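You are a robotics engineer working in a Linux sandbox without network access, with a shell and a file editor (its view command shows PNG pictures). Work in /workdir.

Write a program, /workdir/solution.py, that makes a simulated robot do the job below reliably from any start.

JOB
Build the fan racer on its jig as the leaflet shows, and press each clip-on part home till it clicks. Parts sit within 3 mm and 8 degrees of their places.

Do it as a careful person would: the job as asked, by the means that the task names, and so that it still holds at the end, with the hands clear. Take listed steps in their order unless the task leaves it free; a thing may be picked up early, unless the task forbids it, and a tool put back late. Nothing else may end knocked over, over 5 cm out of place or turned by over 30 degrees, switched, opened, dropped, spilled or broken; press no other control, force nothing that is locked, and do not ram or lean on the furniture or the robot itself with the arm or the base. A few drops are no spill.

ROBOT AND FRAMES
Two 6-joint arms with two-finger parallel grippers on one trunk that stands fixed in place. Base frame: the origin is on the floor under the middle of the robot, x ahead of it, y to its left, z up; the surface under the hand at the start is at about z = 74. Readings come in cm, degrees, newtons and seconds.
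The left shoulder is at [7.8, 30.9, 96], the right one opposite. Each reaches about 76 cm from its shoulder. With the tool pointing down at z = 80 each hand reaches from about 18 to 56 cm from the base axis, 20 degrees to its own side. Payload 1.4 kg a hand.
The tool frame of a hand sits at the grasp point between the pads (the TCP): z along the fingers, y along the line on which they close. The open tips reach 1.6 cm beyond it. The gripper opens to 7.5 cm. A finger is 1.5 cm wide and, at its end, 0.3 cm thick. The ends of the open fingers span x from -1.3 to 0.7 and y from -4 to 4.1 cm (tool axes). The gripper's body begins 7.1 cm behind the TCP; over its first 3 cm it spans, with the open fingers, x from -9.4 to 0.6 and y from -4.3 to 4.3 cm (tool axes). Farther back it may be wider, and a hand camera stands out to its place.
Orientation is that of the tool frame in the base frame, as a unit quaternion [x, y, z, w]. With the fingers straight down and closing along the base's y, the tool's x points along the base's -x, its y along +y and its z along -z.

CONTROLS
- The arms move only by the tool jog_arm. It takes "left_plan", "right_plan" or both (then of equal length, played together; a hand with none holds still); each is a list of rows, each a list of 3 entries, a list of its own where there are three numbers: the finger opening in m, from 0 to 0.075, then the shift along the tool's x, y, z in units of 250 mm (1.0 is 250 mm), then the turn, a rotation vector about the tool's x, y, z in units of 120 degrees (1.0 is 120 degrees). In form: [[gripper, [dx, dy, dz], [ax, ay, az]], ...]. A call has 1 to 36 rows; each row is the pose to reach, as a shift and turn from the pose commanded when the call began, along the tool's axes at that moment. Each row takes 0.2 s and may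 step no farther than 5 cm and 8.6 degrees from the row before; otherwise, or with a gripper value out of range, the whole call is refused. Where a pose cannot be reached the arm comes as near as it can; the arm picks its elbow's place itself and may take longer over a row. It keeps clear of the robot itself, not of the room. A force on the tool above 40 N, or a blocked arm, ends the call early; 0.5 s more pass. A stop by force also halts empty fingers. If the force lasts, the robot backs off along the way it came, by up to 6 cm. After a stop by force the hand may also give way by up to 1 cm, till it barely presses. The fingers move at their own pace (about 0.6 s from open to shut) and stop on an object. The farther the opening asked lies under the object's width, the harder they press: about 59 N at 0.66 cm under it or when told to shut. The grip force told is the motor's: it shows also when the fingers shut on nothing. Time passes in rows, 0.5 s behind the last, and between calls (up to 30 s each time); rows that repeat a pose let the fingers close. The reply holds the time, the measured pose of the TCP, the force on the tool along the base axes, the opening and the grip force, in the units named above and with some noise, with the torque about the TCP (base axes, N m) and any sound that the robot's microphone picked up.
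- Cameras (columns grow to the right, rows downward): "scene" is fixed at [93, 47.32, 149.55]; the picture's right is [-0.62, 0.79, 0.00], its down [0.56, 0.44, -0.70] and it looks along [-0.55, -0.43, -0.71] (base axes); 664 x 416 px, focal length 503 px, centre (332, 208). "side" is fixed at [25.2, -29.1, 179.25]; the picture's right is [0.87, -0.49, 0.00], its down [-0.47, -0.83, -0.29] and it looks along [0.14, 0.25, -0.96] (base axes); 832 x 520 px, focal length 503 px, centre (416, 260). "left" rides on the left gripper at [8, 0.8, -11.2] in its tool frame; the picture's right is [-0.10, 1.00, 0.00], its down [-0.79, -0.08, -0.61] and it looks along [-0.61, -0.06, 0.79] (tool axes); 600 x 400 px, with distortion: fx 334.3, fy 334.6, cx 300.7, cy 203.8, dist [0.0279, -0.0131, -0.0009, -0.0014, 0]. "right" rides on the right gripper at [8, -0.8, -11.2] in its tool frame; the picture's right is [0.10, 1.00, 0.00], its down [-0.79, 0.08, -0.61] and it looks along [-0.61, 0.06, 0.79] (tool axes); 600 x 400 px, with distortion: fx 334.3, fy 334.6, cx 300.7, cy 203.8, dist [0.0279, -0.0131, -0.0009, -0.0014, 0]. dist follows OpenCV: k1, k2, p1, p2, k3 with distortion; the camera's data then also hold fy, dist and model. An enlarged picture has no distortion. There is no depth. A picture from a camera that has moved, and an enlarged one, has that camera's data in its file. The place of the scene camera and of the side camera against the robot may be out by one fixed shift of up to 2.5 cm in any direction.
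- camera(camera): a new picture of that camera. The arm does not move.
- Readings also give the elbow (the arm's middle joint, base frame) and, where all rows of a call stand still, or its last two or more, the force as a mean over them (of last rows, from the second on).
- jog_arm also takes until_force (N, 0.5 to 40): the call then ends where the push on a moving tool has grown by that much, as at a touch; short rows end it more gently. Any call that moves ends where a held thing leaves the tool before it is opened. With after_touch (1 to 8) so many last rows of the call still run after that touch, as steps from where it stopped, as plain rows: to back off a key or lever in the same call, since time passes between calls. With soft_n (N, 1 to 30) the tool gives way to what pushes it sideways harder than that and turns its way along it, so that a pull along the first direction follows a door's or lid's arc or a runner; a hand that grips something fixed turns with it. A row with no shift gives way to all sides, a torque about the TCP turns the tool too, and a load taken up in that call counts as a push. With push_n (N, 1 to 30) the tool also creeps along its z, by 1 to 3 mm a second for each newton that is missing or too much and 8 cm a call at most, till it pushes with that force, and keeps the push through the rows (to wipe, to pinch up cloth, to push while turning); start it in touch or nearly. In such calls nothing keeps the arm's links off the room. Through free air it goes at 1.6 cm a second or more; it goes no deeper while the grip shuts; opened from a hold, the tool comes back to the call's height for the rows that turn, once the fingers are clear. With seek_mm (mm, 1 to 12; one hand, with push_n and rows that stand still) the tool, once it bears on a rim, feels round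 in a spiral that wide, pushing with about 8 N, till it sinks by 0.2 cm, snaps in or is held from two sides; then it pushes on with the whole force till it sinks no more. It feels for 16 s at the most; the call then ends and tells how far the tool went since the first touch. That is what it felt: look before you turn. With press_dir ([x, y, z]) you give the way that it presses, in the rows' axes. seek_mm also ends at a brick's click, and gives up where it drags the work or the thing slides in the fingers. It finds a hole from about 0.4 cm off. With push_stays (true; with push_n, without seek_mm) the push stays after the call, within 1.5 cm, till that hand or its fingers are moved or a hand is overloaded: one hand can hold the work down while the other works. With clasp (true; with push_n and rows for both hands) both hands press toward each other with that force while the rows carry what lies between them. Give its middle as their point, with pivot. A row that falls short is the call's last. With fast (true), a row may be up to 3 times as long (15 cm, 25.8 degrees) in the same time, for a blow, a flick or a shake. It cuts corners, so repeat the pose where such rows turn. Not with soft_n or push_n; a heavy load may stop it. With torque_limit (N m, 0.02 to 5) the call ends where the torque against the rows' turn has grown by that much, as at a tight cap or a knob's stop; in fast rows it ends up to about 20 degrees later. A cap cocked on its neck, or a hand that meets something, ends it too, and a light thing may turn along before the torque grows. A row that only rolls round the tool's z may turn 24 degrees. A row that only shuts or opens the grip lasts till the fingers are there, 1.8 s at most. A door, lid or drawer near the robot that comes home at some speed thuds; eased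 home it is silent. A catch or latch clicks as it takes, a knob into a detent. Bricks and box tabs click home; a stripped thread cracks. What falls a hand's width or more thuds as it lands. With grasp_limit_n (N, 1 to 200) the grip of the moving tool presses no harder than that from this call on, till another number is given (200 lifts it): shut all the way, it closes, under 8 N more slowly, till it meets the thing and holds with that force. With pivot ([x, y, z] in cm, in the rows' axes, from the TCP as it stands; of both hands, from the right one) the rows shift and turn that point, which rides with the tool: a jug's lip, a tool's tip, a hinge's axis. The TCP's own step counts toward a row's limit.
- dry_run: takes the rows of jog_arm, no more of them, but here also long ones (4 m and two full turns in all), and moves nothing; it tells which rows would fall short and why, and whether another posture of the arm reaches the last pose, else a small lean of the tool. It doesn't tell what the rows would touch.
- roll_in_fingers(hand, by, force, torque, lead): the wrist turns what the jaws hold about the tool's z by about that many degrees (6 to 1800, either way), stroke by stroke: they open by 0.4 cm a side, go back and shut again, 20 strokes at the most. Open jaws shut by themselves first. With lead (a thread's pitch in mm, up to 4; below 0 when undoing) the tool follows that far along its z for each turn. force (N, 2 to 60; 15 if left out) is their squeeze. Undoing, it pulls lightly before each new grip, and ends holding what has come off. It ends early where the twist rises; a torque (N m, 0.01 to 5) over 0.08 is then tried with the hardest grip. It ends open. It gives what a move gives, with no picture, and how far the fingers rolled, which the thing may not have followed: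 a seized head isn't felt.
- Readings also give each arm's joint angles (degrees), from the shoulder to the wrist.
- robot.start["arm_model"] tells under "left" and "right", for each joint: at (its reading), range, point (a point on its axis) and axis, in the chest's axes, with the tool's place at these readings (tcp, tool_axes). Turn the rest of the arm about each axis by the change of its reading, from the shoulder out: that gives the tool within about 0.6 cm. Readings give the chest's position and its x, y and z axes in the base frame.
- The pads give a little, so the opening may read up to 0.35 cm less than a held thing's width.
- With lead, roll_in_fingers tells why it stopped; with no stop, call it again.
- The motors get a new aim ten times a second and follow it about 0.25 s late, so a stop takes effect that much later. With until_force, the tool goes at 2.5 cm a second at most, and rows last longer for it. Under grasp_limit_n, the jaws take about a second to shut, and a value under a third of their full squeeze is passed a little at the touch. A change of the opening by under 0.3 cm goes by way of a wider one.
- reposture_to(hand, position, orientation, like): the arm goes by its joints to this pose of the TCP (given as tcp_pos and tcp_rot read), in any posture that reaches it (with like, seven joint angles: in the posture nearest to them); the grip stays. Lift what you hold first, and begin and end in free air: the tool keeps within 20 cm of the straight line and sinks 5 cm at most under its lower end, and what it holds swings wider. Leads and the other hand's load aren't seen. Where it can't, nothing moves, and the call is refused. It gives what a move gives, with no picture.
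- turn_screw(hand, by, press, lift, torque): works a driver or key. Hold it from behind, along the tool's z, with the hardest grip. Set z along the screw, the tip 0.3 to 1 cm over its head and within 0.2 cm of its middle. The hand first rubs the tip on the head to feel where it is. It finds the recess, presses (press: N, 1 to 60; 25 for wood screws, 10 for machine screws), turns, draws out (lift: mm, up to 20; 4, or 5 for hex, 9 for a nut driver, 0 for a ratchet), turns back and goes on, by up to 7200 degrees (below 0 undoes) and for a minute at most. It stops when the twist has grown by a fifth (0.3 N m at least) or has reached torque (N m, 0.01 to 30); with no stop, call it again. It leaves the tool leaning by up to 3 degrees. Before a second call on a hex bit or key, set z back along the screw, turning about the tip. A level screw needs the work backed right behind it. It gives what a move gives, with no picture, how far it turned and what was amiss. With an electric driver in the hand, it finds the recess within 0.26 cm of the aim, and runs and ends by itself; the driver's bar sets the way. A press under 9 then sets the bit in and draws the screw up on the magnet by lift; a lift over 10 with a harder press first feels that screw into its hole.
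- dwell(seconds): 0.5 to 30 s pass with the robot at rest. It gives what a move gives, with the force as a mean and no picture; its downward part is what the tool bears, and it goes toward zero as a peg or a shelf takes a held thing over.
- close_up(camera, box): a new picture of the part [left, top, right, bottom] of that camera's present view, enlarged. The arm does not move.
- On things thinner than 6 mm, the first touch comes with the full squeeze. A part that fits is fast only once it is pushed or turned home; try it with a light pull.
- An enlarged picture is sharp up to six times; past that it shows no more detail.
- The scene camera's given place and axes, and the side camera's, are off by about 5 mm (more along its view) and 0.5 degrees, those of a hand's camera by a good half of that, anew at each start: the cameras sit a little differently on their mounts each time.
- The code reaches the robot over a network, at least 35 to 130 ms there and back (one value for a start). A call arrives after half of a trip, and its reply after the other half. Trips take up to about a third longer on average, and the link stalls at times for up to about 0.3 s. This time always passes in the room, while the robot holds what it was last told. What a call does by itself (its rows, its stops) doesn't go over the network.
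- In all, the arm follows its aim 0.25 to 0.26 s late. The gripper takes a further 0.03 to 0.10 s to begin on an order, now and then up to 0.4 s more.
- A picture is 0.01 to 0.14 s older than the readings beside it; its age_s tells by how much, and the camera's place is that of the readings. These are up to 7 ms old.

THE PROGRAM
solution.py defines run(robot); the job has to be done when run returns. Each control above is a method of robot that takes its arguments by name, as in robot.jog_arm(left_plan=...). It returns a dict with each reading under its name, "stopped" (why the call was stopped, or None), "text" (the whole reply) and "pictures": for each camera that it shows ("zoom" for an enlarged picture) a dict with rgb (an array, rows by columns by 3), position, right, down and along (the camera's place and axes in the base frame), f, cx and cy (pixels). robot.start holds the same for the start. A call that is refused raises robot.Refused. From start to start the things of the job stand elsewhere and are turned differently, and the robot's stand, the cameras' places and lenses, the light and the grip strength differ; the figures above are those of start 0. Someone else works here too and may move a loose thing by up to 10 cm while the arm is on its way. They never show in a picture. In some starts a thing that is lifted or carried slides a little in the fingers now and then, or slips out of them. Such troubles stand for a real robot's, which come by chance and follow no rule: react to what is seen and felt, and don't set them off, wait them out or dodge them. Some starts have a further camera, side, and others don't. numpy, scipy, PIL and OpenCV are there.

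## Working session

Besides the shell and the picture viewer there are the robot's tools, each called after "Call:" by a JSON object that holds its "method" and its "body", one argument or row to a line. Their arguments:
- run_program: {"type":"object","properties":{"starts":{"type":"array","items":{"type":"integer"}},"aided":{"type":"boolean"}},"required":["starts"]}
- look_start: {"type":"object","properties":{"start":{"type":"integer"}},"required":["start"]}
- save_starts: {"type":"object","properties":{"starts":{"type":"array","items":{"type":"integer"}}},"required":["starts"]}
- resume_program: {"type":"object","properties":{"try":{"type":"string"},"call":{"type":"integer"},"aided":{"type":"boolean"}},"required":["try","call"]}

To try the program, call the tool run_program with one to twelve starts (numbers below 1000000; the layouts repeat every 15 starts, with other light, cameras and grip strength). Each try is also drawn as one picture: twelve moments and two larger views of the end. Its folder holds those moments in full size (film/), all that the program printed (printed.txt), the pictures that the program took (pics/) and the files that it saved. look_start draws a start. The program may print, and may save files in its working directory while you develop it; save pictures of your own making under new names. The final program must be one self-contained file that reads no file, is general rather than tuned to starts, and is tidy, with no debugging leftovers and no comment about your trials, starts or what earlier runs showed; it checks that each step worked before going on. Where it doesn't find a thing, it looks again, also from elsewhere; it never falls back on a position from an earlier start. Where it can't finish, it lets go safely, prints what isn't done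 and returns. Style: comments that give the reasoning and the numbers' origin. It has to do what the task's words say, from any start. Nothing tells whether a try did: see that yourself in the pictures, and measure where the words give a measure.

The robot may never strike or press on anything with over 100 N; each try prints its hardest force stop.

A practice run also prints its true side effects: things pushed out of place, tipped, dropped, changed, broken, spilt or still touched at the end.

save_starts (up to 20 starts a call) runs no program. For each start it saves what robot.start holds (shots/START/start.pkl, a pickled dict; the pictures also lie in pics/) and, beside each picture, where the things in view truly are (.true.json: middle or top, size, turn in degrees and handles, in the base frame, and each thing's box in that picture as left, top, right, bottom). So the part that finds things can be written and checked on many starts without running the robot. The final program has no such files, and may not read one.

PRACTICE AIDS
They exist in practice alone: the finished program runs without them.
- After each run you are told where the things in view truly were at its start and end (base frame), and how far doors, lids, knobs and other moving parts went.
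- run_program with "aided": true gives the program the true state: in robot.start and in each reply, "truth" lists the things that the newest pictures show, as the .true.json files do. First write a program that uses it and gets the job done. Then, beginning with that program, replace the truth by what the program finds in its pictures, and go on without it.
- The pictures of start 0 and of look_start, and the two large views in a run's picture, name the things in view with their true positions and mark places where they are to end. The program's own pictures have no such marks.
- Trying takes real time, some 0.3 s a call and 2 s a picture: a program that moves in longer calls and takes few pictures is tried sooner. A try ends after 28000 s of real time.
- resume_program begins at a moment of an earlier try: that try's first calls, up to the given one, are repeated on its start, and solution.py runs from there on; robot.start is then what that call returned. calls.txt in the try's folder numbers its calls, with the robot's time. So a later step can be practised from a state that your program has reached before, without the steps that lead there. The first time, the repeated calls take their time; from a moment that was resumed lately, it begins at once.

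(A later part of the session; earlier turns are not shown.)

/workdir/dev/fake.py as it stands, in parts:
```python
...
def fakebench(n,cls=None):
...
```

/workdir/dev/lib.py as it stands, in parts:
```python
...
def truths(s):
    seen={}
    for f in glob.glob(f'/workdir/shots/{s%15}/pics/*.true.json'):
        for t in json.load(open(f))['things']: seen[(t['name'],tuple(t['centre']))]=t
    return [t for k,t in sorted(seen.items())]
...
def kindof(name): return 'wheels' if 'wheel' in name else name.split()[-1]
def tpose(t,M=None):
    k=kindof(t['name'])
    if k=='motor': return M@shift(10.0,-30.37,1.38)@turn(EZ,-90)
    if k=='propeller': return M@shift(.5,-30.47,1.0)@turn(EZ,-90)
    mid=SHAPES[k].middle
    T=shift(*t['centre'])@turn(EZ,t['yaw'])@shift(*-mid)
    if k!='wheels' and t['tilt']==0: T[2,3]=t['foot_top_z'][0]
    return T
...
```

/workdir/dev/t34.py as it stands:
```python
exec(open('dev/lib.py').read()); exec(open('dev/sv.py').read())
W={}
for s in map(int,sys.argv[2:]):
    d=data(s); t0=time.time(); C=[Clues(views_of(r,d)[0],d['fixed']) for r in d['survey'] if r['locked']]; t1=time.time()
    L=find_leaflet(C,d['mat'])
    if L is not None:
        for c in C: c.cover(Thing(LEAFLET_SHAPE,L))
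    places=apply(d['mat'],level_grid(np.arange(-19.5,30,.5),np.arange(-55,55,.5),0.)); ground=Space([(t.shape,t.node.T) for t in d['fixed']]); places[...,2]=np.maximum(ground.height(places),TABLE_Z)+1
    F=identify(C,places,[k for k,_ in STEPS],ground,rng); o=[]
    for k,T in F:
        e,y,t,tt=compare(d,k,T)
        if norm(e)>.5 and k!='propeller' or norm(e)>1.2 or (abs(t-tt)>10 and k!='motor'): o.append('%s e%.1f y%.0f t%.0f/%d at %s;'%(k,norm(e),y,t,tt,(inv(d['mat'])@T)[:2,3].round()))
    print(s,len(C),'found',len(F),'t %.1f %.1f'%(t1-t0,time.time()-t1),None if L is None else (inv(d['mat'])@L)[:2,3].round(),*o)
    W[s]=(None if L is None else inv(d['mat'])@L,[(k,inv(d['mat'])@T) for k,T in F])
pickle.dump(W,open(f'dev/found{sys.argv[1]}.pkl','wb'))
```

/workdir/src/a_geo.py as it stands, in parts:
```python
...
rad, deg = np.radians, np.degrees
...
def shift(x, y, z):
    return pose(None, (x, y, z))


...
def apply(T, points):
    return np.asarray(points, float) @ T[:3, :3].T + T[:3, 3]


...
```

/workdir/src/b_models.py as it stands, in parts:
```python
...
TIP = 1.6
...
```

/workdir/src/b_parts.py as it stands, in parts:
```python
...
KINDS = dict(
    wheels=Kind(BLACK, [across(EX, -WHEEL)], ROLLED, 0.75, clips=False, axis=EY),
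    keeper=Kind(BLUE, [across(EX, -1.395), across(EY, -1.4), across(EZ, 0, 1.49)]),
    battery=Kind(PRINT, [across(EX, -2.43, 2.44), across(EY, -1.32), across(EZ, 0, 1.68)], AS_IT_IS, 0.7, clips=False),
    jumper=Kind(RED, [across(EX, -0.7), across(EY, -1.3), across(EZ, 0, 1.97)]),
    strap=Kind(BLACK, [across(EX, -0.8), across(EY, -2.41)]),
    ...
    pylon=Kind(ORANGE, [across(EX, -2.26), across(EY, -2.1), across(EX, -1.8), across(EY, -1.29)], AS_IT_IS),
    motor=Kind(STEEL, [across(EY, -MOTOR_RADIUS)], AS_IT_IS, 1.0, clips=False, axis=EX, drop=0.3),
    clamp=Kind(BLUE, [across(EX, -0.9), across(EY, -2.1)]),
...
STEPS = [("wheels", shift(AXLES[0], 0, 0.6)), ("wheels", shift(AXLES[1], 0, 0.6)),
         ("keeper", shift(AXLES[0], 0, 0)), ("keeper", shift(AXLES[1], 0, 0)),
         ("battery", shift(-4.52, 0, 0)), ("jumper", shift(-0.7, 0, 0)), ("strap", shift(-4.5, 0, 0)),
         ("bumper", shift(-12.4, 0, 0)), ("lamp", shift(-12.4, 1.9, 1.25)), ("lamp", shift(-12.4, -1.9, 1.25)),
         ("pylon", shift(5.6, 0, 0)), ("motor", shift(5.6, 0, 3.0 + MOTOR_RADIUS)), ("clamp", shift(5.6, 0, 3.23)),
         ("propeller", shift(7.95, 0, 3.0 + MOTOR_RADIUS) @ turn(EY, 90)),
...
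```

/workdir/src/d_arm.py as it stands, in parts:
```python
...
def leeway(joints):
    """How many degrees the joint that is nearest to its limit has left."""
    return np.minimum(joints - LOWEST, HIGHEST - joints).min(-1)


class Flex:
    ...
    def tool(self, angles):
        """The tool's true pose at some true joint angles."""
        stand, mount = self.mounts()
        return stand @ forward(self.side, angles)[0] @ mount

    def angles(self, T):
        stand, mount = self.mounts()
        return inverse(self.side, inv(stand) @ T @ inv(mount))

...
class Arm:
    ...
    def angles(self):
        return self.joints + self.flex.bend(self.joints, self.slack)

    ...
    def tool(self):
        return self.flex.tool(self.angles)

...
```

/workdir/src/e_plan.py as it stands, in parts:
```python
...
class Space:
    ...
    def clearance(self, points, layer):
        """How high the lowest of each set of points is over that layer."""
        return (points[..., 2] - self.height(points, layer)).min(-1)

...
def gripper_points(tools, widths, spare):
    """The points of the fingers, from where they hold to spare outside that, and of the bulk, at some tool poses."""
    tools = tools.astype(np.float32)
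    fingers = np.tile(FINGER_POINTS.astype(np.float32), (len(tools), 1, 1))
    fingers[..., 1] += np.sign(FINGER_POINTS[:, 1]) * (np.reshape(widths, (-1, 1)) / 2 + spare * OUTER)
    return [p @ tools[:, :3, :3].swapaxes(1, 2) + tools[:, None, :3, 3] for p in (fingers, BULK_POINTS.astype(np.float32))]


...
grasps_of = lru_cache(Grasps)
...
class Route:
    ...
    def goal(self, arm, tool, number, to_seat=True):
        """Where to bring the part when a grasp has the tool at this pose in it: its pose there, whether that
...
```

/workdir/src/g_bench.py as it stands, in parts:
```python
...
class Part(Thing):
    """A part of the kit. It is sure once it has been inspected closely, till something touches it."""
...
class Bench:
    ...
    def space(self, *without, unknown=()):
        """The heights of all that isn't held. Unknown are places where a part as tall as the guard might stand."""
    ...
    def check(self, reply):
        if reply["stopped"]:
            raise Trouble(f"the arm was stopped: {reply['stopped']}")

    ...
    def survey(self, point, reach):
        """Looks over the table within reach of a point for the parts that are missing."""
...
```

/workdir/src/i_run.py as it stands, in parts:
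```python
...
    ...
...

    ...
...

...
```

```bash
        """Finds the hand's place and the part's in the hand. Returns whether the part has slid in the fingers.

        One camera tells distance poorly, so along its line of sight the part is believed to be as it was gripped,
        when the ground told its height. If it slides, it does so downward, and turns about the line between the pads."""
        arm, part, view = self.arm, self.held, self.hand_view()
        views, start, fits = [view, self.closer(view, part.centre, part.shape.radius + 1.0)], view.eye.T, []
        sight, down, across = unit(self.first_hold[:3, 3]), start[2, :3], arm.eye[1, :3]
        steady = spread_of(1.0, (0.07, 0.07, 0.03), aligning(EZ, sight))
        sliding = spread_of(2.0, 0.12) + spread_of(0, (0, 0, 0.5), aligning(EZ, down)) + spread_of((0, 0, 12), 0, aligning(EZ, across))
        part.weight = 1.0
        for spread, reaches in ((steady, (0.3, 0.15, 0.08, 0.06)), (sliding, (1.0, 0.6, 0.3, 0.15, 0.08, 0.06))):
            view.eye.T, part.node = start, Node(start @ self.hold, 100, 100)
            fit = Fit(views, self.things, reaches, Tie(view.eye, part.node, self.first_hold, spread))
            hold = KINDS[part.kind].rolled_as(inv(view.eye.T) @ part.node.T, self.first_hold)
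            fits.append((fit.support(part)[0], hold, view.eye.T, view.eye.spread, fit))
            cm, degrees = apart(hold, self.first_hold)
            if fits[0][0] > 0.4 and cm < 0.13 and degrees < 2.5:
                break
        slid = (cm > 0.2 or degrees > 3) and fits[-1][0] > fits[0][0] + 0.03
        support, self.hold, view.eye.T, view.eye.spread, fit = fits[-1 if slid else 0]
        part.node, part.weight = Node(view.eye.T @ self.hold), 0
        self.watch(fit, views)  #D
        arm.flex.learn(view.slopes, view.eye)
        self.log(f" h{support:.2f}", end="")  #D
        if slid:
            self.log(f" SLID {fits[0][0]:.2f}", self.show(gap(inv(arm.eye @ self.hold), inv(arm.eye @ self.first_hold))), self.shots)  #D
            self.first_hold = self.hold
        if support < 0.12:
            raise Trouble(f"the {part.kind} isn't in the fingers as it was")
        return slid

    def let_go(self, room):
        """Opens the fingers as far as there is room, and draws them back."""
        arm, part = self.arm, self.held
        part.node, part.sure, self.held = Node(arm.tool @ arm.eye @ self.hold), False, None
        arm.grip(arm.width + 0.12 + 2 * (Route.PUTTING_SPARE + max(room - 0.2, 0)))
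        self.check(arm.move(arm.tool @ shift(0, 0, -5)))

    def set_down(self, goal, room):
        part = self.held
        self.check(self.arm.move(self.stance(moved(goal, -0.1 * EZ)), 1.0))
        self.let_go(room)
        part.node = Node(goal)
        support = self.measure(part, self.lying(part, 0.2, 4))
        cm, degrees = KINDS[part.kind].off(part.node.T, goal)
        self.log(f" set down at {apply(inv(self.mat), goal[:3, 3]).round()} tilt {deg(np.arccos(min(goal[2, 2], 1))):.0f} sup {support:.2f}", self.show(gap(part.node.T, goal)), self.shots)  #D
        part.sure = support > 0.33 and cm < 0.4 and degrees < 6 and goal[2, 2] > 0.999

    def line_up(self, goal):
        """Brings the held part to a pose (a function, since what it is to meet is measured anew at each look),
        till it is seen within a millimetre of it."""
        arm = self.arm
        self.check(arm.move(self.stance(goal() @ shift(0, 0, 0.3))))
        self.look_held()
        for _ in range(4):
            self.check(arm.move(self.stance(goal())))
            arm.settle(self.stance(goal()), goal()[:3, 2], 0.06, (arm.eye @ self.hold)[:3, 3])
            self.look_held()
            self.log(" (%.2f,%.2f)" % tuple(self.felt(goal())[:2]), end="")  #D
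            if norm(self.felt(goal())[:2]) < 0.09:
                return

    def press(self, goal, clicks):
        """Bears on the held part ever harder, till it clicks or is home; or till it shows that it stands on
        something, or slides away. The chassis lies loose in its jig, so a level push leans downward too."""
        arm, kind = self.arm, KINDS[self.held.kind]
        way, home, force = -goal[:3, 2] - 0.3 * (1 - goal[2, 2]) * EZ, False, 0
        for harder in (3, 6, 10, 15, 20, None):
            height = self.felt(goal)[2] + GIVE * force
            self.log(f" F{force}:%.2f,%.2f,{height:.2f}" % tuple(self.felt(goal)[:2]), end="")  #D
            home = self.robot.clicks > clicks if kind.clips else height < 0.2 + kind.drop
            stuck = force >= 6 and height > (kind.lead - 0.3 if kind.clips else 0)
            if home or stuck or height < -0.4 or harder is None or arm.reply["stopped"]:
                break
            force = harder
            arm.push(force * way, apply(goal, (0, 0, 0.4)))
        if force or arm.reply["stopped"]:
            arm.push(0 * way, goal[:3, 3])
            arm.flex.unsettle(0.1)
        return self.robot.clicks > clicks if kind.clips else home

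    def insert(self, goal):
        """Feels the held part into its seat. A peg finds its hole from about 1.5 mm off; after each miss the
        next try aims at the place that is then the likeliest."""
        arm, lead, clicks = self.arm, KINDS[self.held.kind].lead, self.robot.clicks
        spots = np.mgrid[-10:11, -10:11].reshape(2, -1).T * 0.05
        catch = lambda aim, blur: 1 / (1 + np.exp((norm(spots - aim, axis=-1) - 0.15) / blur))
        odds, aim = (1 + (norm(spots, axis=1) / 0.28) ** 2) ** -3.0, np.zeros(2)
        for _ in range(7):
            self.log(f"  in {aim}", end="")  #D
            self.line_up(lambda: goal() @ shift(*aim, lead + 0.25))
            arm.move(self.stance(goal() @ shift(*aim, -0.1)), 0.5)
            tried = self.felt(goal())[:2]
            home = self.press(goal(), clicks)
            self.log(" HOME" if home else " miss", self.shots)  #D
            if home:
                return True
            odds *= (1 - 0.7 * catch(aim, 0.03)) * (1 - 0.6 * catch(tried, 0.03))
            aim = spots[(catch(spots[:, None], 0.05) @ odds).argmax()]
            self.check(arm.move(self.stance(goal() @ shift(*self.felt(goal())[:2], lead + 0.6)), 0.7))
        return False

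    def recover(self):
        """Gets the hand clear after a step has gone wrong. A part that has left the fingers lies about under them."""
        arm, part = self.arm, self.held
        if part and arm.width < self.width - min(0.3, self.width / 2):
            self.held, part.sure = None, False
            part.node = Node(arm.tool @ arm.eye @ self.hold)
            part.node = Node(moved(part.node.T, (MAT_Z + 1 - part.centre[2]) * EZ))
        if self.held:
            arm.move(moved(arm.tool, 2 * EZ))
        else:
            if arm.width > arm.opening + 0.2:       # the fingers press on something
                arm.grip(arm.width + 0.6)
            arm.move(arm.tool @ shift(0, 0, -4 if arm.tool[2, 3] < MAT_Z + 10 else 0))
EOF
cat > src/i_run.py <<'EOF'

# ---------------------------------------------------------------------------------------------
# The job
# ---------------------------------------------------------------------------------------------
class Job(Hands):
    def begin(self):
        """A fixed camera tells roughly where the mat is; all else is seen from the hands."""
        pictures = self.robot.start["pictures"]
        fixed = [camera for camera in ("scene", "side") if camera in pictures]
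        self.lay_out(max((find_mat(pictures[camera]) for camera in fixed), key=lambda pair: pair[0])[1])
        space = self.space(unknown=apply(self.mat, [(-20, -48, 0), (22, 48, 0)]))
        for arm in self.arms[::-1]:
            self.calibrate(arm, space)
        self.survey(self.mat[:3, 3], 100)
        self.lost.clear()

    def placed(self, step):
        return next((part for part in self.parts if part.step == step), None)

    def seat(self, step):
        """The propeller goes on the shaft, wherever the motor has come to lie in its tray; all else has its place on the chassis."""
        kind, seat = STEPS[step]
        if kind != "propeller":
            return self.car @ seat
        motor = next(part for part in self.parts if part.kind == "motor")
        return motor.node.T @ inv(STEPS[motor.step][1]) @ seat

    def loose(self, kind):
        """The loose parts of a kind. One that was lost is looked for near its last place, and then all over the table."""
        while self.lost:
            point = self.lost.pop()
            if self.missing():
                self.survey(point, 13)
        if not any(part.kind == kind and part.step is None for part in self.parts):
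            self.parts = [part for part in self.parts if part.sure or part.step is not None]     # one may have been taken for another
            self.survey(self.mat[:3, 3], 100)
        found = [part for part in self.parts if part.kind == kind and part.step is None]
        if not found:
            self.shunned.clear()
            raise Trouble(f"no {kind} is to be found")
        return found

    def route(self, part, seat, *without, keep_from=()):
        return Route(self.arms, self.space(part, *without), self.mat, part, seat, keep_from)

    def in_the_way(self, part, seat, cost):
        """A loose part that had better be put aside before this one is taken, if there is one."""
        ends = np.array([part.centre, seat[:3, 3]])
        distance = lambda other: norm(ends - other.centre, axis=1).min() - other.shape.radius
        near = sorted((other for other in self.parts if other is not part and other.step is None and distance(other) < 9), key=distance)
        if cost < 16 or not near or not self.route(part, seat, *near).start[0] < cost - 8:
            return None
        return min(near[:4], key=lambda other: min(self.route(part, seat, other).start[0], 1000) + distance(other) / 10)

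    def carry(self, route, step=None):
        """Brings the held part to the seat of a step, or else to a place on the mat; tells whether it is home."""
        arm, part = self.arm, self.held
        for _ in range(5):
            plan = route.goal(arm, self.stance(np.eye(4)), self.grasp, step is not None)
            goal, at_seat, room = plan or (self.taken_from, False, 0.2)
            self.travel(arm, self.stance(goal @ shift(0, 0, 4) if at_seat else moved(goal, 3 * EZ)))
            if self.look_held():
                continue
            if not at_seat:
                self.set_down(goal, room)
                return False
            spin = inv(route.seat) @ goal
            if self.insert(lambda: self.seat(step) @ spin):
                self.let_go(room)
                part.node, part.clipped = Node(self.seat(step) @ spin), route.kind.clips
                return True
            self.check(arm.move(self.stance(goal @ shift(0, 0, 4))))
            step = None
        raise Trouble(f"the {part.kind} keeps sliding in the fingers")

    def fetch(self, part, route, step=None):
        self.take(part, route)
        self.taken_from, self.last_route = part.node.T, route
        self.check(self.arm.move(moved(self.arm.tool, 4 * EZ)))
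        return self.carry(route, step)

    def accept(self, part, step):
        """Takes a part as done if it is seen to be within the job's 3 mm and 8 degrees. One that has clicked
        sits exactly at its seat, and serves as a landmark from then on."""
        kind, seat = KINDS[part.kind], self.seat(step)
        seat = min(seat @ kind.spins, key=lambda T: apart(T, part.node.T)[1])
        cm, degrees = kind.off(part.node.T, seat)
        self.log(f" accept {cm:.2f} {degrees:.1f}", self.show(gap(inv(seat) @ part.node.T, np.eye(4))), self.shots)  #D
        if cm < 0.3 and degrees < 8 and part.clipped == kind.clips:
            part.step = step
            if kind.clips:
                part.node, part.weight = Node(seat), 0.5
        return part.step is not None

    def gauge_motor(self):
        """Measures the clamped motor from three sides; the looks with the propeller in hand then refine that."""
        motor, views = next(part for part in self.parts if part.kind == "motor"), []
        for _ in range(3):
            view = self.look_at(motor.centre, motor.shape.radius, views)
            views.append(self.closer(view, motor.centre, 4))
        eyes = [Node(view.eye.T, 0.05, 0.1) for view in views]
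        for view, eye in zip(views, eyes):
            view.eye = eye
        seat = self.seat(motor.step)
        motor.node, motor.weight = Node(seat, spread=spread_of((0.5, 1.5, 3), (0.15, 0.12, 0.05), seat[:3, :3])), 1.0
        fit = Fit(views, self.things, (0.4, 0.2, 0.1, 0.06))
        self.watch(fit, views)  #D
        self.log(f" motor {fit.support(motor)[0]:.2f}", self.show(gap(inv(seat) @ motor.node.T, np.eye(4))), self.shots)  #D
        motor.node = Node(motor.node.T, spread=spread_of(0.5, 0.04))

    def attempt(self, step):
        """One go at a step: it may get the part to its seat, or only nearer to that."""
        kind = STEPS[step][0]
        candidates, seat = self.loose(kind), self.seat(step)
        part = candidates[0]
        if len(candidates) > 1:
            part = min(candidates, key=lambda p: min(self.route(p, seat).start[0], 1000) * (norm(p.centre - seat[:3, 3]) > 2.5))
        if not part.sure:
            self.inspect(part)
            if self.lost or norm(part.node.T[:3, 3] - seat[:3, 3]) < 0.5 and self.accept(part, step):
                return
        part.clipped = False
        route = self.route(part, seat)
        blocker = self.in_the_way(part, seat, route.start[0])
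        if blocker:
            self.log(" aside", blocker.kind)  #D
            if not blocker.sure:
                self.inspect(blocker)
            its_seat = self.car @ next(T for other, T in STEPS if other == blocker.kind)
            part, route, step = blocker, self.route(blocker, its_seat, keep_from=[part.centre, seat[:3, 3]]), None
        if not np.isfinite(route.start[0]):
            part.sure = False
            raise Trouble(f"the {part.kind} can't be gripped where it lies")
        if self.fetch(part, route, step):
            support = self.measure(part, Node(part.node.T, 0.15, 2))
            self.log(f" end {support:.2f}", end="")  #D
            if support > 0.2:
                self.accept(part, step)

    def do(self, step):
        """Goes at a step till it is done; tells whether it is."""
        self.log(f"STEP {step} {STEPS[step][0]} t={self.arm.reply['time']:.0f} cpu={time.process_time():.0f}")  #D
        if STEPS[step][0] == "propeller":
            self.gauge_motor()
        for _ in range(10):
            try:
                if self.held:
                    self.carry(self.last_route)
                self.attempt(step)
            except (Trouble, self.robot.refused) as trouble:
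                self.log(" TROUBLE", trouble, self.shots)  #D
                self.recover()
            if self.placed(step):
                return True
        return False

    def leave(self):
        if self.held:
            self.carry(self.last_route)
        for arm in self.arms:
            self.park(arm, self.space())


def run(robot):
    job = Job(robot)
    try:
        job.begin()
        for step in range(len(STEPS)):
            if not job.do(step):
                break
        job.leave()
    except (Trouble, robot.Refused) as trouble:
        print("Gave up:", trouble)
    left = [kind for step, (kind, _) in enumerate(STEPS) if not job.placed(step)]
    print("Not fitted: " + ", ".join(left) if left else "The fan racer is built.")
EOF
python3 - <<'EOF'
p='/workdir/src/g_bench.py'; s=open(p).read()
s=s.replace('''        self.robot, self.start, self.sounds = robot, robot.start, []
''','''        self.robot, self.start, self.refused, self.clicks = robot, robot.start, robot.Refused, 0
''').replace('''                    self.sounds += re.findall("snap|pop|thud", line)
''','''                    self.clicks += line.count("snap") - line.count("pop")
                    LOG(f" <{line[7:]} {control} t={reply.get('time')}>", end="")  #D
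''').replace('''notes the sounds in every reply: a clip snaps as it takes and pops as it lets go."""''','''counts the clips that hold: one snaps as it takes and pops as it lets go."""''')
open(p,'w').write(s)
p='/workdir/src/b_parts.py'; s=open(p).read()
s=s.replace('''    def off(self, A, B):''','''    def rolled_as(self, T, other):
        """A round part's pose, rolled as it is in another one; the pictures don't tell."""
        return T if self.axis is None else pose(aligning(other[:3, :3] @ self.axis, T[:3, :3] @ self.axis) @ other[:3, :3], T[:3, 3])

    def off(self, A, B):''')
open(p,'w').write(s)
p='/workdir/src/a_geo.py'; s=open(p).read()
s=s.replace("import re\nimport time\n","import time  #D\n")
open(p,'w').write(s)
EOF
cat > dev/dbg.py <<'EOF'

import pickle,traceback
np.set_printoptions(suppress=True,precision=2,linewidth=170)
def _draw(view,fit):
    im=np.ascontiguousarray(np.clip(view.rgb[...,::-1],0,255).astype(np.uint8))
    for m in (fit.marks if fit else []):
        if m.view is view:
            px=view.pixels(apply(m.thing.node.T,m.points))
            for p,a in zip(px,m.agreed):
                c=(0,255,0) if a>.4 else (0,255,255) if a>.1 else (0,0,255)
                cv2.circle(im,tuple(int(v) for v in np.round((p-.5)*8)),5,c,-1,cv2.LINE_AA,3)
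    return np.ascontiguousarray(im[::-1,::-1]) if view.hand is not None else im
def _watch(self,fit,views,first=0):
    self.shots+=not first
    for k,v in enumerate(views): cv2.imwrite(f'w{self.shots:03d}_{k+first}.jpg',_draw(v,fit),[cv2.IMWRITE_JPEG_QUALITY,85])
def LOG(*a,**k):
    with open('log.txt','a') as f: print(*a,file=f,**k)
Bench.watch,Bench.shots,Bench.log=_watch,0,staticmethod(LOG)
Bench.show=lambda self,g:"%.1f,%.1f,%.1f° %.2f,%.2f,%.2f"%(*deg(g[:3]),*g[3:])
_run=run
def run(robot):
    try: _run(robot)
    except Exception: LOG(traceback.format_exc()); print(traceback.format_exc()[-300:])
    LOG('END cpu',time.process_time())
EOF
cat > dev/fake.py <<'EOF'
class Fake:
    Refused=KeyError
    def __init__(s,n): s.start=pickle.load(open(f'/workdir/shots/{n}/start.pkl','rb'))
def fakebench(n,cls=None):
    b=(cls or Job)(Fake(n)); b.lay_out(matpose(n)); return b
def teleport(arm,T): arm.joints=arm.flex.angles(T)
EOF
cat > dev/t37.py <<'EOF'
exec(open('dev/lib.py').read()); exec(open('dev/fake.py').read())
W={**pickle.load(open('dev/founda.pkl','rb')),**pickle.load(open('dev/foundb.pkl','rb'))}
D=pickle.load(open('dev/riva.pkl','rb'))+pickle.load(open('dev/rivb.pkl','rb')); exec(open('dev/sv.py').read())
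for s in map(int,sys.argv[1:]):
    b=fakebench(s); M=b.mat; t0=time.time(); out=[]
    b.leaflet=M@W[s][0] if s in W else M@shift(21,0,-1.2); g=b.ground()
    for t in truths(s):
        k=kindof(t['name']); T=tpose(t,M)
        if t['tilt'] and k not in('motor','propeller') and s in W:
            T=min((M@X for kk,X in W[s][1] if kk==k),key=lambda X:norm(X[:3,3]-T[:3,3])); d=data(s)
            for ss,kk,R,_ in D:
                if ss==s and kk==k:
                    r=max(R,key=lambda r:r['A']-.15*r['N']); X=inv(d['D'])@r['T']
                    if norm(X[:3,3]-T[:3,3])<4: T=X
            if (s,k)==(10,'strap'): T=shift(*t['centre'])@turn(EZ,3)@turn(EY,90)@shift(0,0,-1.07)
        elif t['tilt'] and k not in('motor','propeller'): T=moved(T,-g.clearance(apply(T,SHAPES[k].hull),0)*EZ)
        b.parts.append(Part(k,KINDS[k].righted(T)))
    for step,(k,_) in enumerate(STEPS):
        o=''; t1=time.time()
        for hop in range(5):
            seat=b.seat(step); c=[p for p in b.parts if p.kind==k and p.step is None]
            part=min(c,key=lambda p:b.route(p,seat).start[0]) if len(c)>1 else c[0]; route=b.route(part,seat); mine=part
            bl=b.in_the_way(part,seat,route.start[0])
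            if bl: o+='(%.0f %s aside)'%(route.start[0],bl.kind); route=b.route(bl,b.car@next(T for kk,T in STEPS if kk==bl.kind),keep_from=[part.centre,seat[:3,3]]); part=bl
            cost,arm,n=route.start; o+='%s%.0f'%(arm.side[0],cost)
            if not np.isfinite(cost): o+='!!(take %.0f seat %.0f)'%tuple(min(c.min() for c in x.values()) for x in(route.taking,route.seating)); break
            goal,fin,room=route.goal(arm,route.grasps.tool[n],n); o+='/%d'%(room*10) if room<.25 else ''
            if fin: break
            o+='>' if goal[2,2]>.999 else '>t%.0f>'%deg(np.arccos(goal[2,2]))
            down=resting(part.shape,-goal[2,:3]) if goal[2,2]<.999 else -EZ; T=pose(aligning(goal[:3,:3]@down,-EZ)@goal[:3,:3],goal[:3,3]); T[2,3]+=MAT_Z-apply(T,part.shape.hull)[:,2].min(); part.node=Node(T)
        mine.node,mine.step=Node(seat),step; out.append(k[:4]+':'+o+('[%.0fs]'%(time.time()-t1) if time.time()-t1>6 else ''))
    print(s,'x%.0f'%b.car[0,3],'%.0fs'%(time.time()-t0),*out,flush=True)
EOF
(python3 dev/t37.py 0 1 2 3 4 5 6 7 > /tmp/a.txt 2>&1 & python3 dev/t37.py 8 9 10 11 12 13 14 > /tmp/b.txt 2>&1; wait); cat /tmp/a.txt /tmp/b.txt
```

```text
0 x55 34s whee:l6 whee:l7 keep:l8 keep:r5 batt:l6 jump:l8 stra:l5 bump:l9/2 lamp:l8 lamp:l7 pylo:r10 moto:linf!!(take inf seat 3) clam:r5 prop:(inf guard aside)r11>r8 fin:r17>r4 guar:r6
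1 x50 9s whee:l6 whee:r7 keep:l8/2 keep:r7 batt:r11>l5 jump:r5 stra:r4 bump:l5 lamp:l7 lamp:l8 pylo:r5 moto:r5 clam:r3 prop:(inf guard aside)r11>r7 fin:r3 guar:r6
2 x50 9s whee:l6 whee:l6 keep:l7/2 keep:l5 batt:l5 jump:r5 stra:l4 bump:l6 lamp:l7 lamp:l7 pylo:l10>r4 moto:r6 clam:r3 prop:(inf guard aside)r11>r8 fin:r7 guar:r6
3 x60 8s whee:l6 whee:r7 keep:l9/2 keep:l8 batt:l17/0 jump:linf!!(take inf seat 8) stra:l9 bump:l12 lamp:l9 lamp:l9 pylo:r11>r5 moto:linf!!(take inf seat 8) clam:r10 prop:(inf guard aside)r12>r8 fin:r7 guar:r7
4 x50 11s whee:l6 whee:r8 keep:r9/2 keep:r4 batt:r5 jump:r19>t13>r4 stra:r4 bump:l6 lamp:l8 lamp:l9 pylo:r4 moto:r5 clam:r3 prop:(inf guard aside)r11>r7 fin:r3 guar:r6
5 x55 9s whee:l6 whee:l7 keep:l9 keep:l10/2 batt:l5 jump:l21/1 stra:r9>l4 bump:l5 lamp:l8 lamp:l17 pylo:r6 moto:linf!!(take inf seat 4) clam:r5 prop:(inf guard aside)r11>r8 fin:r6 guar:r6
6 x50 9s whee:l6 whee:l8 keep:l9/2 keep:r5 batt:r7 jump:r4 stra:r4 bump:l17>t90>l8 lamp:r9 lamp:r9 pylo:r4 moto:r5 clam:r3 prop:(inf guard aside)r11>r7 fin:r3 guar:r6
7 x55 9s whee:l7 whee:l7 keep:l8 keep:l6 batt:l6 jump:r17>t13>l7 stra:l5 bump:l5 lamp:l9 lamp:l9 pylo:r5 moto:linf!!(take inf seat 3) clam:r4 prop:(inf guard aside)r11>r8 fin:r4 guar:r6
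8 x50 33s whee:l7 whee:l9 keep:l7/2 keep:l5 batt:l5 jump:l5 stra:r4 bump:l5 lamp:l7 lamp:l8 pylo:r5 moto:r6 clam:r3 prop:(inf guard aside)r11>r8 fin:r4 guar:r6
9 x50 8s whee:l6 whee:l7 keep:r9/2 keep:l10>r4 batt:l5 jump:r4 stra:r4 bump:l5 lamp:l7 lamp:l7 pylo:r4 moto:r5 clam:r3 prop:(inf guard aside)r11>r7 fin:r3 guar:r6
10 x55 11s whee:l6 whee:l7 keep:l8 keep:l5 batt:r13>l5 jump:l15>l5 stra:l15/2 bump:l5 lamp:l7 lamp:r13 pylo:r5 moto:linf!!(take inf seat 4) clam:l9 prop:(inf guard aside)r11>(inf fin aside)r9>r8 fin:r4 guar:r6
11 x60 9s whee:l7 whee:l11 keep:r12/1 keep:l16>r5 batt:l23>r17/0 jump:r9/1 stra:r8 bump:l9/2 lamp:l11 lamp:r11 pylo:r6 moto:linf!!(take inf seat inf) clam:r8 prop:(inf guard aside)r11>r8 fin:r12>r7 guar:r6
12 x50 10s whee:l6 whee:l7 keep:l5 keep:l4 batt:l5 jump:r8 stra:l4 bump:l5 lamp:l7 lamp:l8 pylo:r10>r4 moto:r6 clam:r4 prop:(inf guard aside)r11>(inf fin aside)r8>r8 fin:r3 guar:r6
13 x50 11s whee:l6 whee:l7 keep:l8/2 keep:l6 batt:l5 jump:r5 stra:l4 bump:l6 lamp:l7 lamp:l9 pylo:r17>t74>l11>r4 moto:r5 clam:r3 prop:(inf guard aside)r11>r7 fin:r3 guar:r6
14 x55 8s whee:l7 whee:l7 keep:l9/2 keep:r7 batt:l7 jump:l9 stra:r6 bump:l6 lamp:r11 lamp:l11 pylo:r10>r4 moto:linf!!(take inf seat 3) clam:r4 prop:(inf guard aside)r11>r8 fin:r3 guar:r6
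```

```bash
cd /workdir
sed -i 's/motor=Kind(STEEL, \[across(EY, -MOTOR_RADIUS)\]/motor=Kind(STEEL, [across(EY, -MOTOR_RADIUS), across(EX, -1.885)]/' src/b_parts.py
cat > dev/t38.py <<'EOF'
exec(open('dev/lib.py').read()); exec(open('dev/fake.py').read())
print([t for t in truths(3) if 'motor' in t['name'] and 'racer' in t['name']])
for s in (0,3,11,2):
    b=fakebench(s); M=b.mat; b.leaflet=M@shift(21,0,-1.2)
    b.parts=[Part(kindof(t['name']),tpose(t,M)) for t in truths(s) if kindof(t['name']) in('motor','guard','propeller')]+[Part(k,b.car@T) for k,T in STEPS[:11]]
    part=[p for p in b.parts if p.kind=='motor'][0]; r=b.route(part,b.seat(11)); c,arm,n=r.start; g=r.grasps
    print(s,c,arm.side,g.width[n],g.weakness[n],g.touch[n],apply(g.tool[n],(0,0,TIP)),g.tool[n][:3,2],r.goal(arm,g.tool[n],n)[1:])
s=3; b=fakebench(s); M=b.mat; b.leaflet=M@shift(21,0,-1.2); t=[t for t in truths(s) if 'jumper' in t['name']][0]; T=tpose(t,M); print(T[:3,3])
b.parts=[Part(k,b.car@X) for k,X in STEPS[:5]]; sp=b.space(); g=grasps_of('jumper')
for arm in b.arms:
    W=(T@KINDS['jumper'].alike[:,None]@g.tool).reshape(-1,4,4); J=arm.flex.angles(W); w=np.tile(g.width,2); ok=(leeway(J+(0,0,14,0,0,0))>0)&(W[:,2,2]<0)&(J[:,2]>15)
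    f,bk=gripper_points(W[ok],w[ok],.3); cf,cb=sp.clearance(f,0),sp.clearance(bk,0); good=cf>0
    for i in np.argsort(-np.where(good,cb,-99))[:40:8]: print(arm.side,'tilt %.0f'%deg(np.arccos(-W[ok][i,2,2])),J[ok][i].round(),'bulk %.2f'%cb[i],'weak %.1f'%np.tile(g.weakness,2)[ok][i],apply(W[ok][i],(0,0,TIP)).round(1))
EOF
python3 dev/t38.py
```

```text
[{'name': 'racer motor', 'centre': [65.5, -30.8, 76.6], 'size': [2.7, 2.7, 5.7], 'yaw': -180.0, 'tilt': 90, 'foot_top_z': [75.2, 77.9]}]
0 4.897789361459326 right 3.77 1.7242055 [-0.     0.931  0.477] [ 0.     1.564 -0.364] [ 0.     0.407 -0.914] (True, 0.3)
3 5.782753422363706 right 3.77 2.2791677 [-0.    -0.807  0.742] [-0.    -0.836  0.236] [ 0.     0.5   -0.866] (True, 0.5)
11 5.671923123734583 right 3.77 2.2791677 [-0.    -0.807  0.742] [-0.    -0.836  0.236] [ 0.     0.5   -0.866] (True, 0.5)
2 4.581279536842452 right 3.77 2.0904968 [-0.   -0.42  0.99] [-0.    -0.536  0.536] [ 0.     0.208 -0.978] (True, 0.5)
[69.9  2.3 75.2]
left tilt 54 [-22.  78.  38.  10.  -6.   5.] bulk -0.03 weak 8.4 [70.6  1.9 77.2]
left tilt 48 [-22.  88.  17.  27.  -6.   5.] bulk -1.08 weak 2.0 [69.9  2.3 76. ]
left tilt 54 [-22.  77.  42.   7.  -6.   5.] bulk -1.49 weak 2.8 [70.3  2.1 76.8]
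left tilt 60 [-22.  74.  53.  -7.  -7.   4.] bulk -1.92 weak 2.6 [70.5  1.9 76.8]
left tilt 54 [-22.  78.  42.   7.  -6.   5.] bulk -2.29 weak 1.7 [70.3  2.1 76. ]
right tilt 66 [ 19.  86.  31.   4.  37. -20.] bulk -3.00 weak 6.8 [69.6  1.8 77.2]
right tilt 66 [ 19.  89.  25.   7.  37. -20.] bulk -3.40 weak 2.7 [69.8  2.2 76.8]
right tilt 66 [ 19.  90.  25.   6.  37. -20.] bulk -4.20 weak 1.7 [69.8  2.1 76. ]
right tilt 72 [ 19.  89.  29.  -5.  39. -15.] bulk -4.65 weak 3.2 [70.4  3.1 77.2]
right tilt 72 [ 18.  87.  36.  -9.  39. -15.] bulk -5.05 weak 2.0 [70.   2.5 76.8]
```

```bash
cd /workdir && ls && wc -l src/* && cat dev/mk.sh && cat dev/dbg.py
```

```text
__pycache__
dev
pics
runs
shots
solution.py
src
start0
   226 src/a_geo.py
   184 src/b_models.py
    70 src/b_parts.py
   355 src/c_fit.py
   251 src/d_arm.py
   290 src/e_plan.py
   277 src/f_find.py
   386 src/g_bench.py
   175 src/h_job.py
   175 src/i_run.py
  2389 total
#!/bin/sh
cd /workdir; cat src/*.py "$@" > solution.py; python3 -m py_compile solution.py

import pickle,traceback
np.set_printoptions(suppress=True,precision=2,linewidth=170)
def _draw(view,fit):
    im=np.ascontiguousarray(np.clip(view.rgb[...,::-1],0,255).astype(np.uint8))
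    for m in (fit.marks if fit else []):
        if m.view is view:
            px=view.pixels(apply(m.thing.node.T,m.points))
            for p,a in zip(px,m.agreed):
                c=(0,255,0) if a>.4 else (0,255,255) if a>.1 else (0,0,255)
                cv2.circle(im,tuple(int(v) for v in np.round((p-.5)*8)),5,c,-1,cv2.LINE_AA,3)
    return np.ascontiguousarray(im[::-1,::-1]) if view.hand is not None else im
def _watch(self,fit,views,first=0):
    self.shots+=not first
    for k,v in enumerate(views): cv2.imwrite(f'w{self.shots:03d}_{k+first}.jpg',_draw(v,fit),[cv2.IMWRITE_JPEG_QUALITY,85])
def LOG(*a,**k):
    with open('log.txt','a') as f: print(*a,file=f,**k)
Bench.watch,Bench.shots,Bench.log=_watch,0,staticmethod(LOG)
Bench.show=lambda self,g:"%.1f,%.1f,%.1f° %.2f,%.2f,%.2f"%(*deg(g[:3]),*g[3:])
_run=run
def run(robot):
    try: _run(robot)
    except Exception: LOG(traceback.format_exc()); print(traceback.format_exc()[-300:])
    LOG('END cpu',time.process_time())
```

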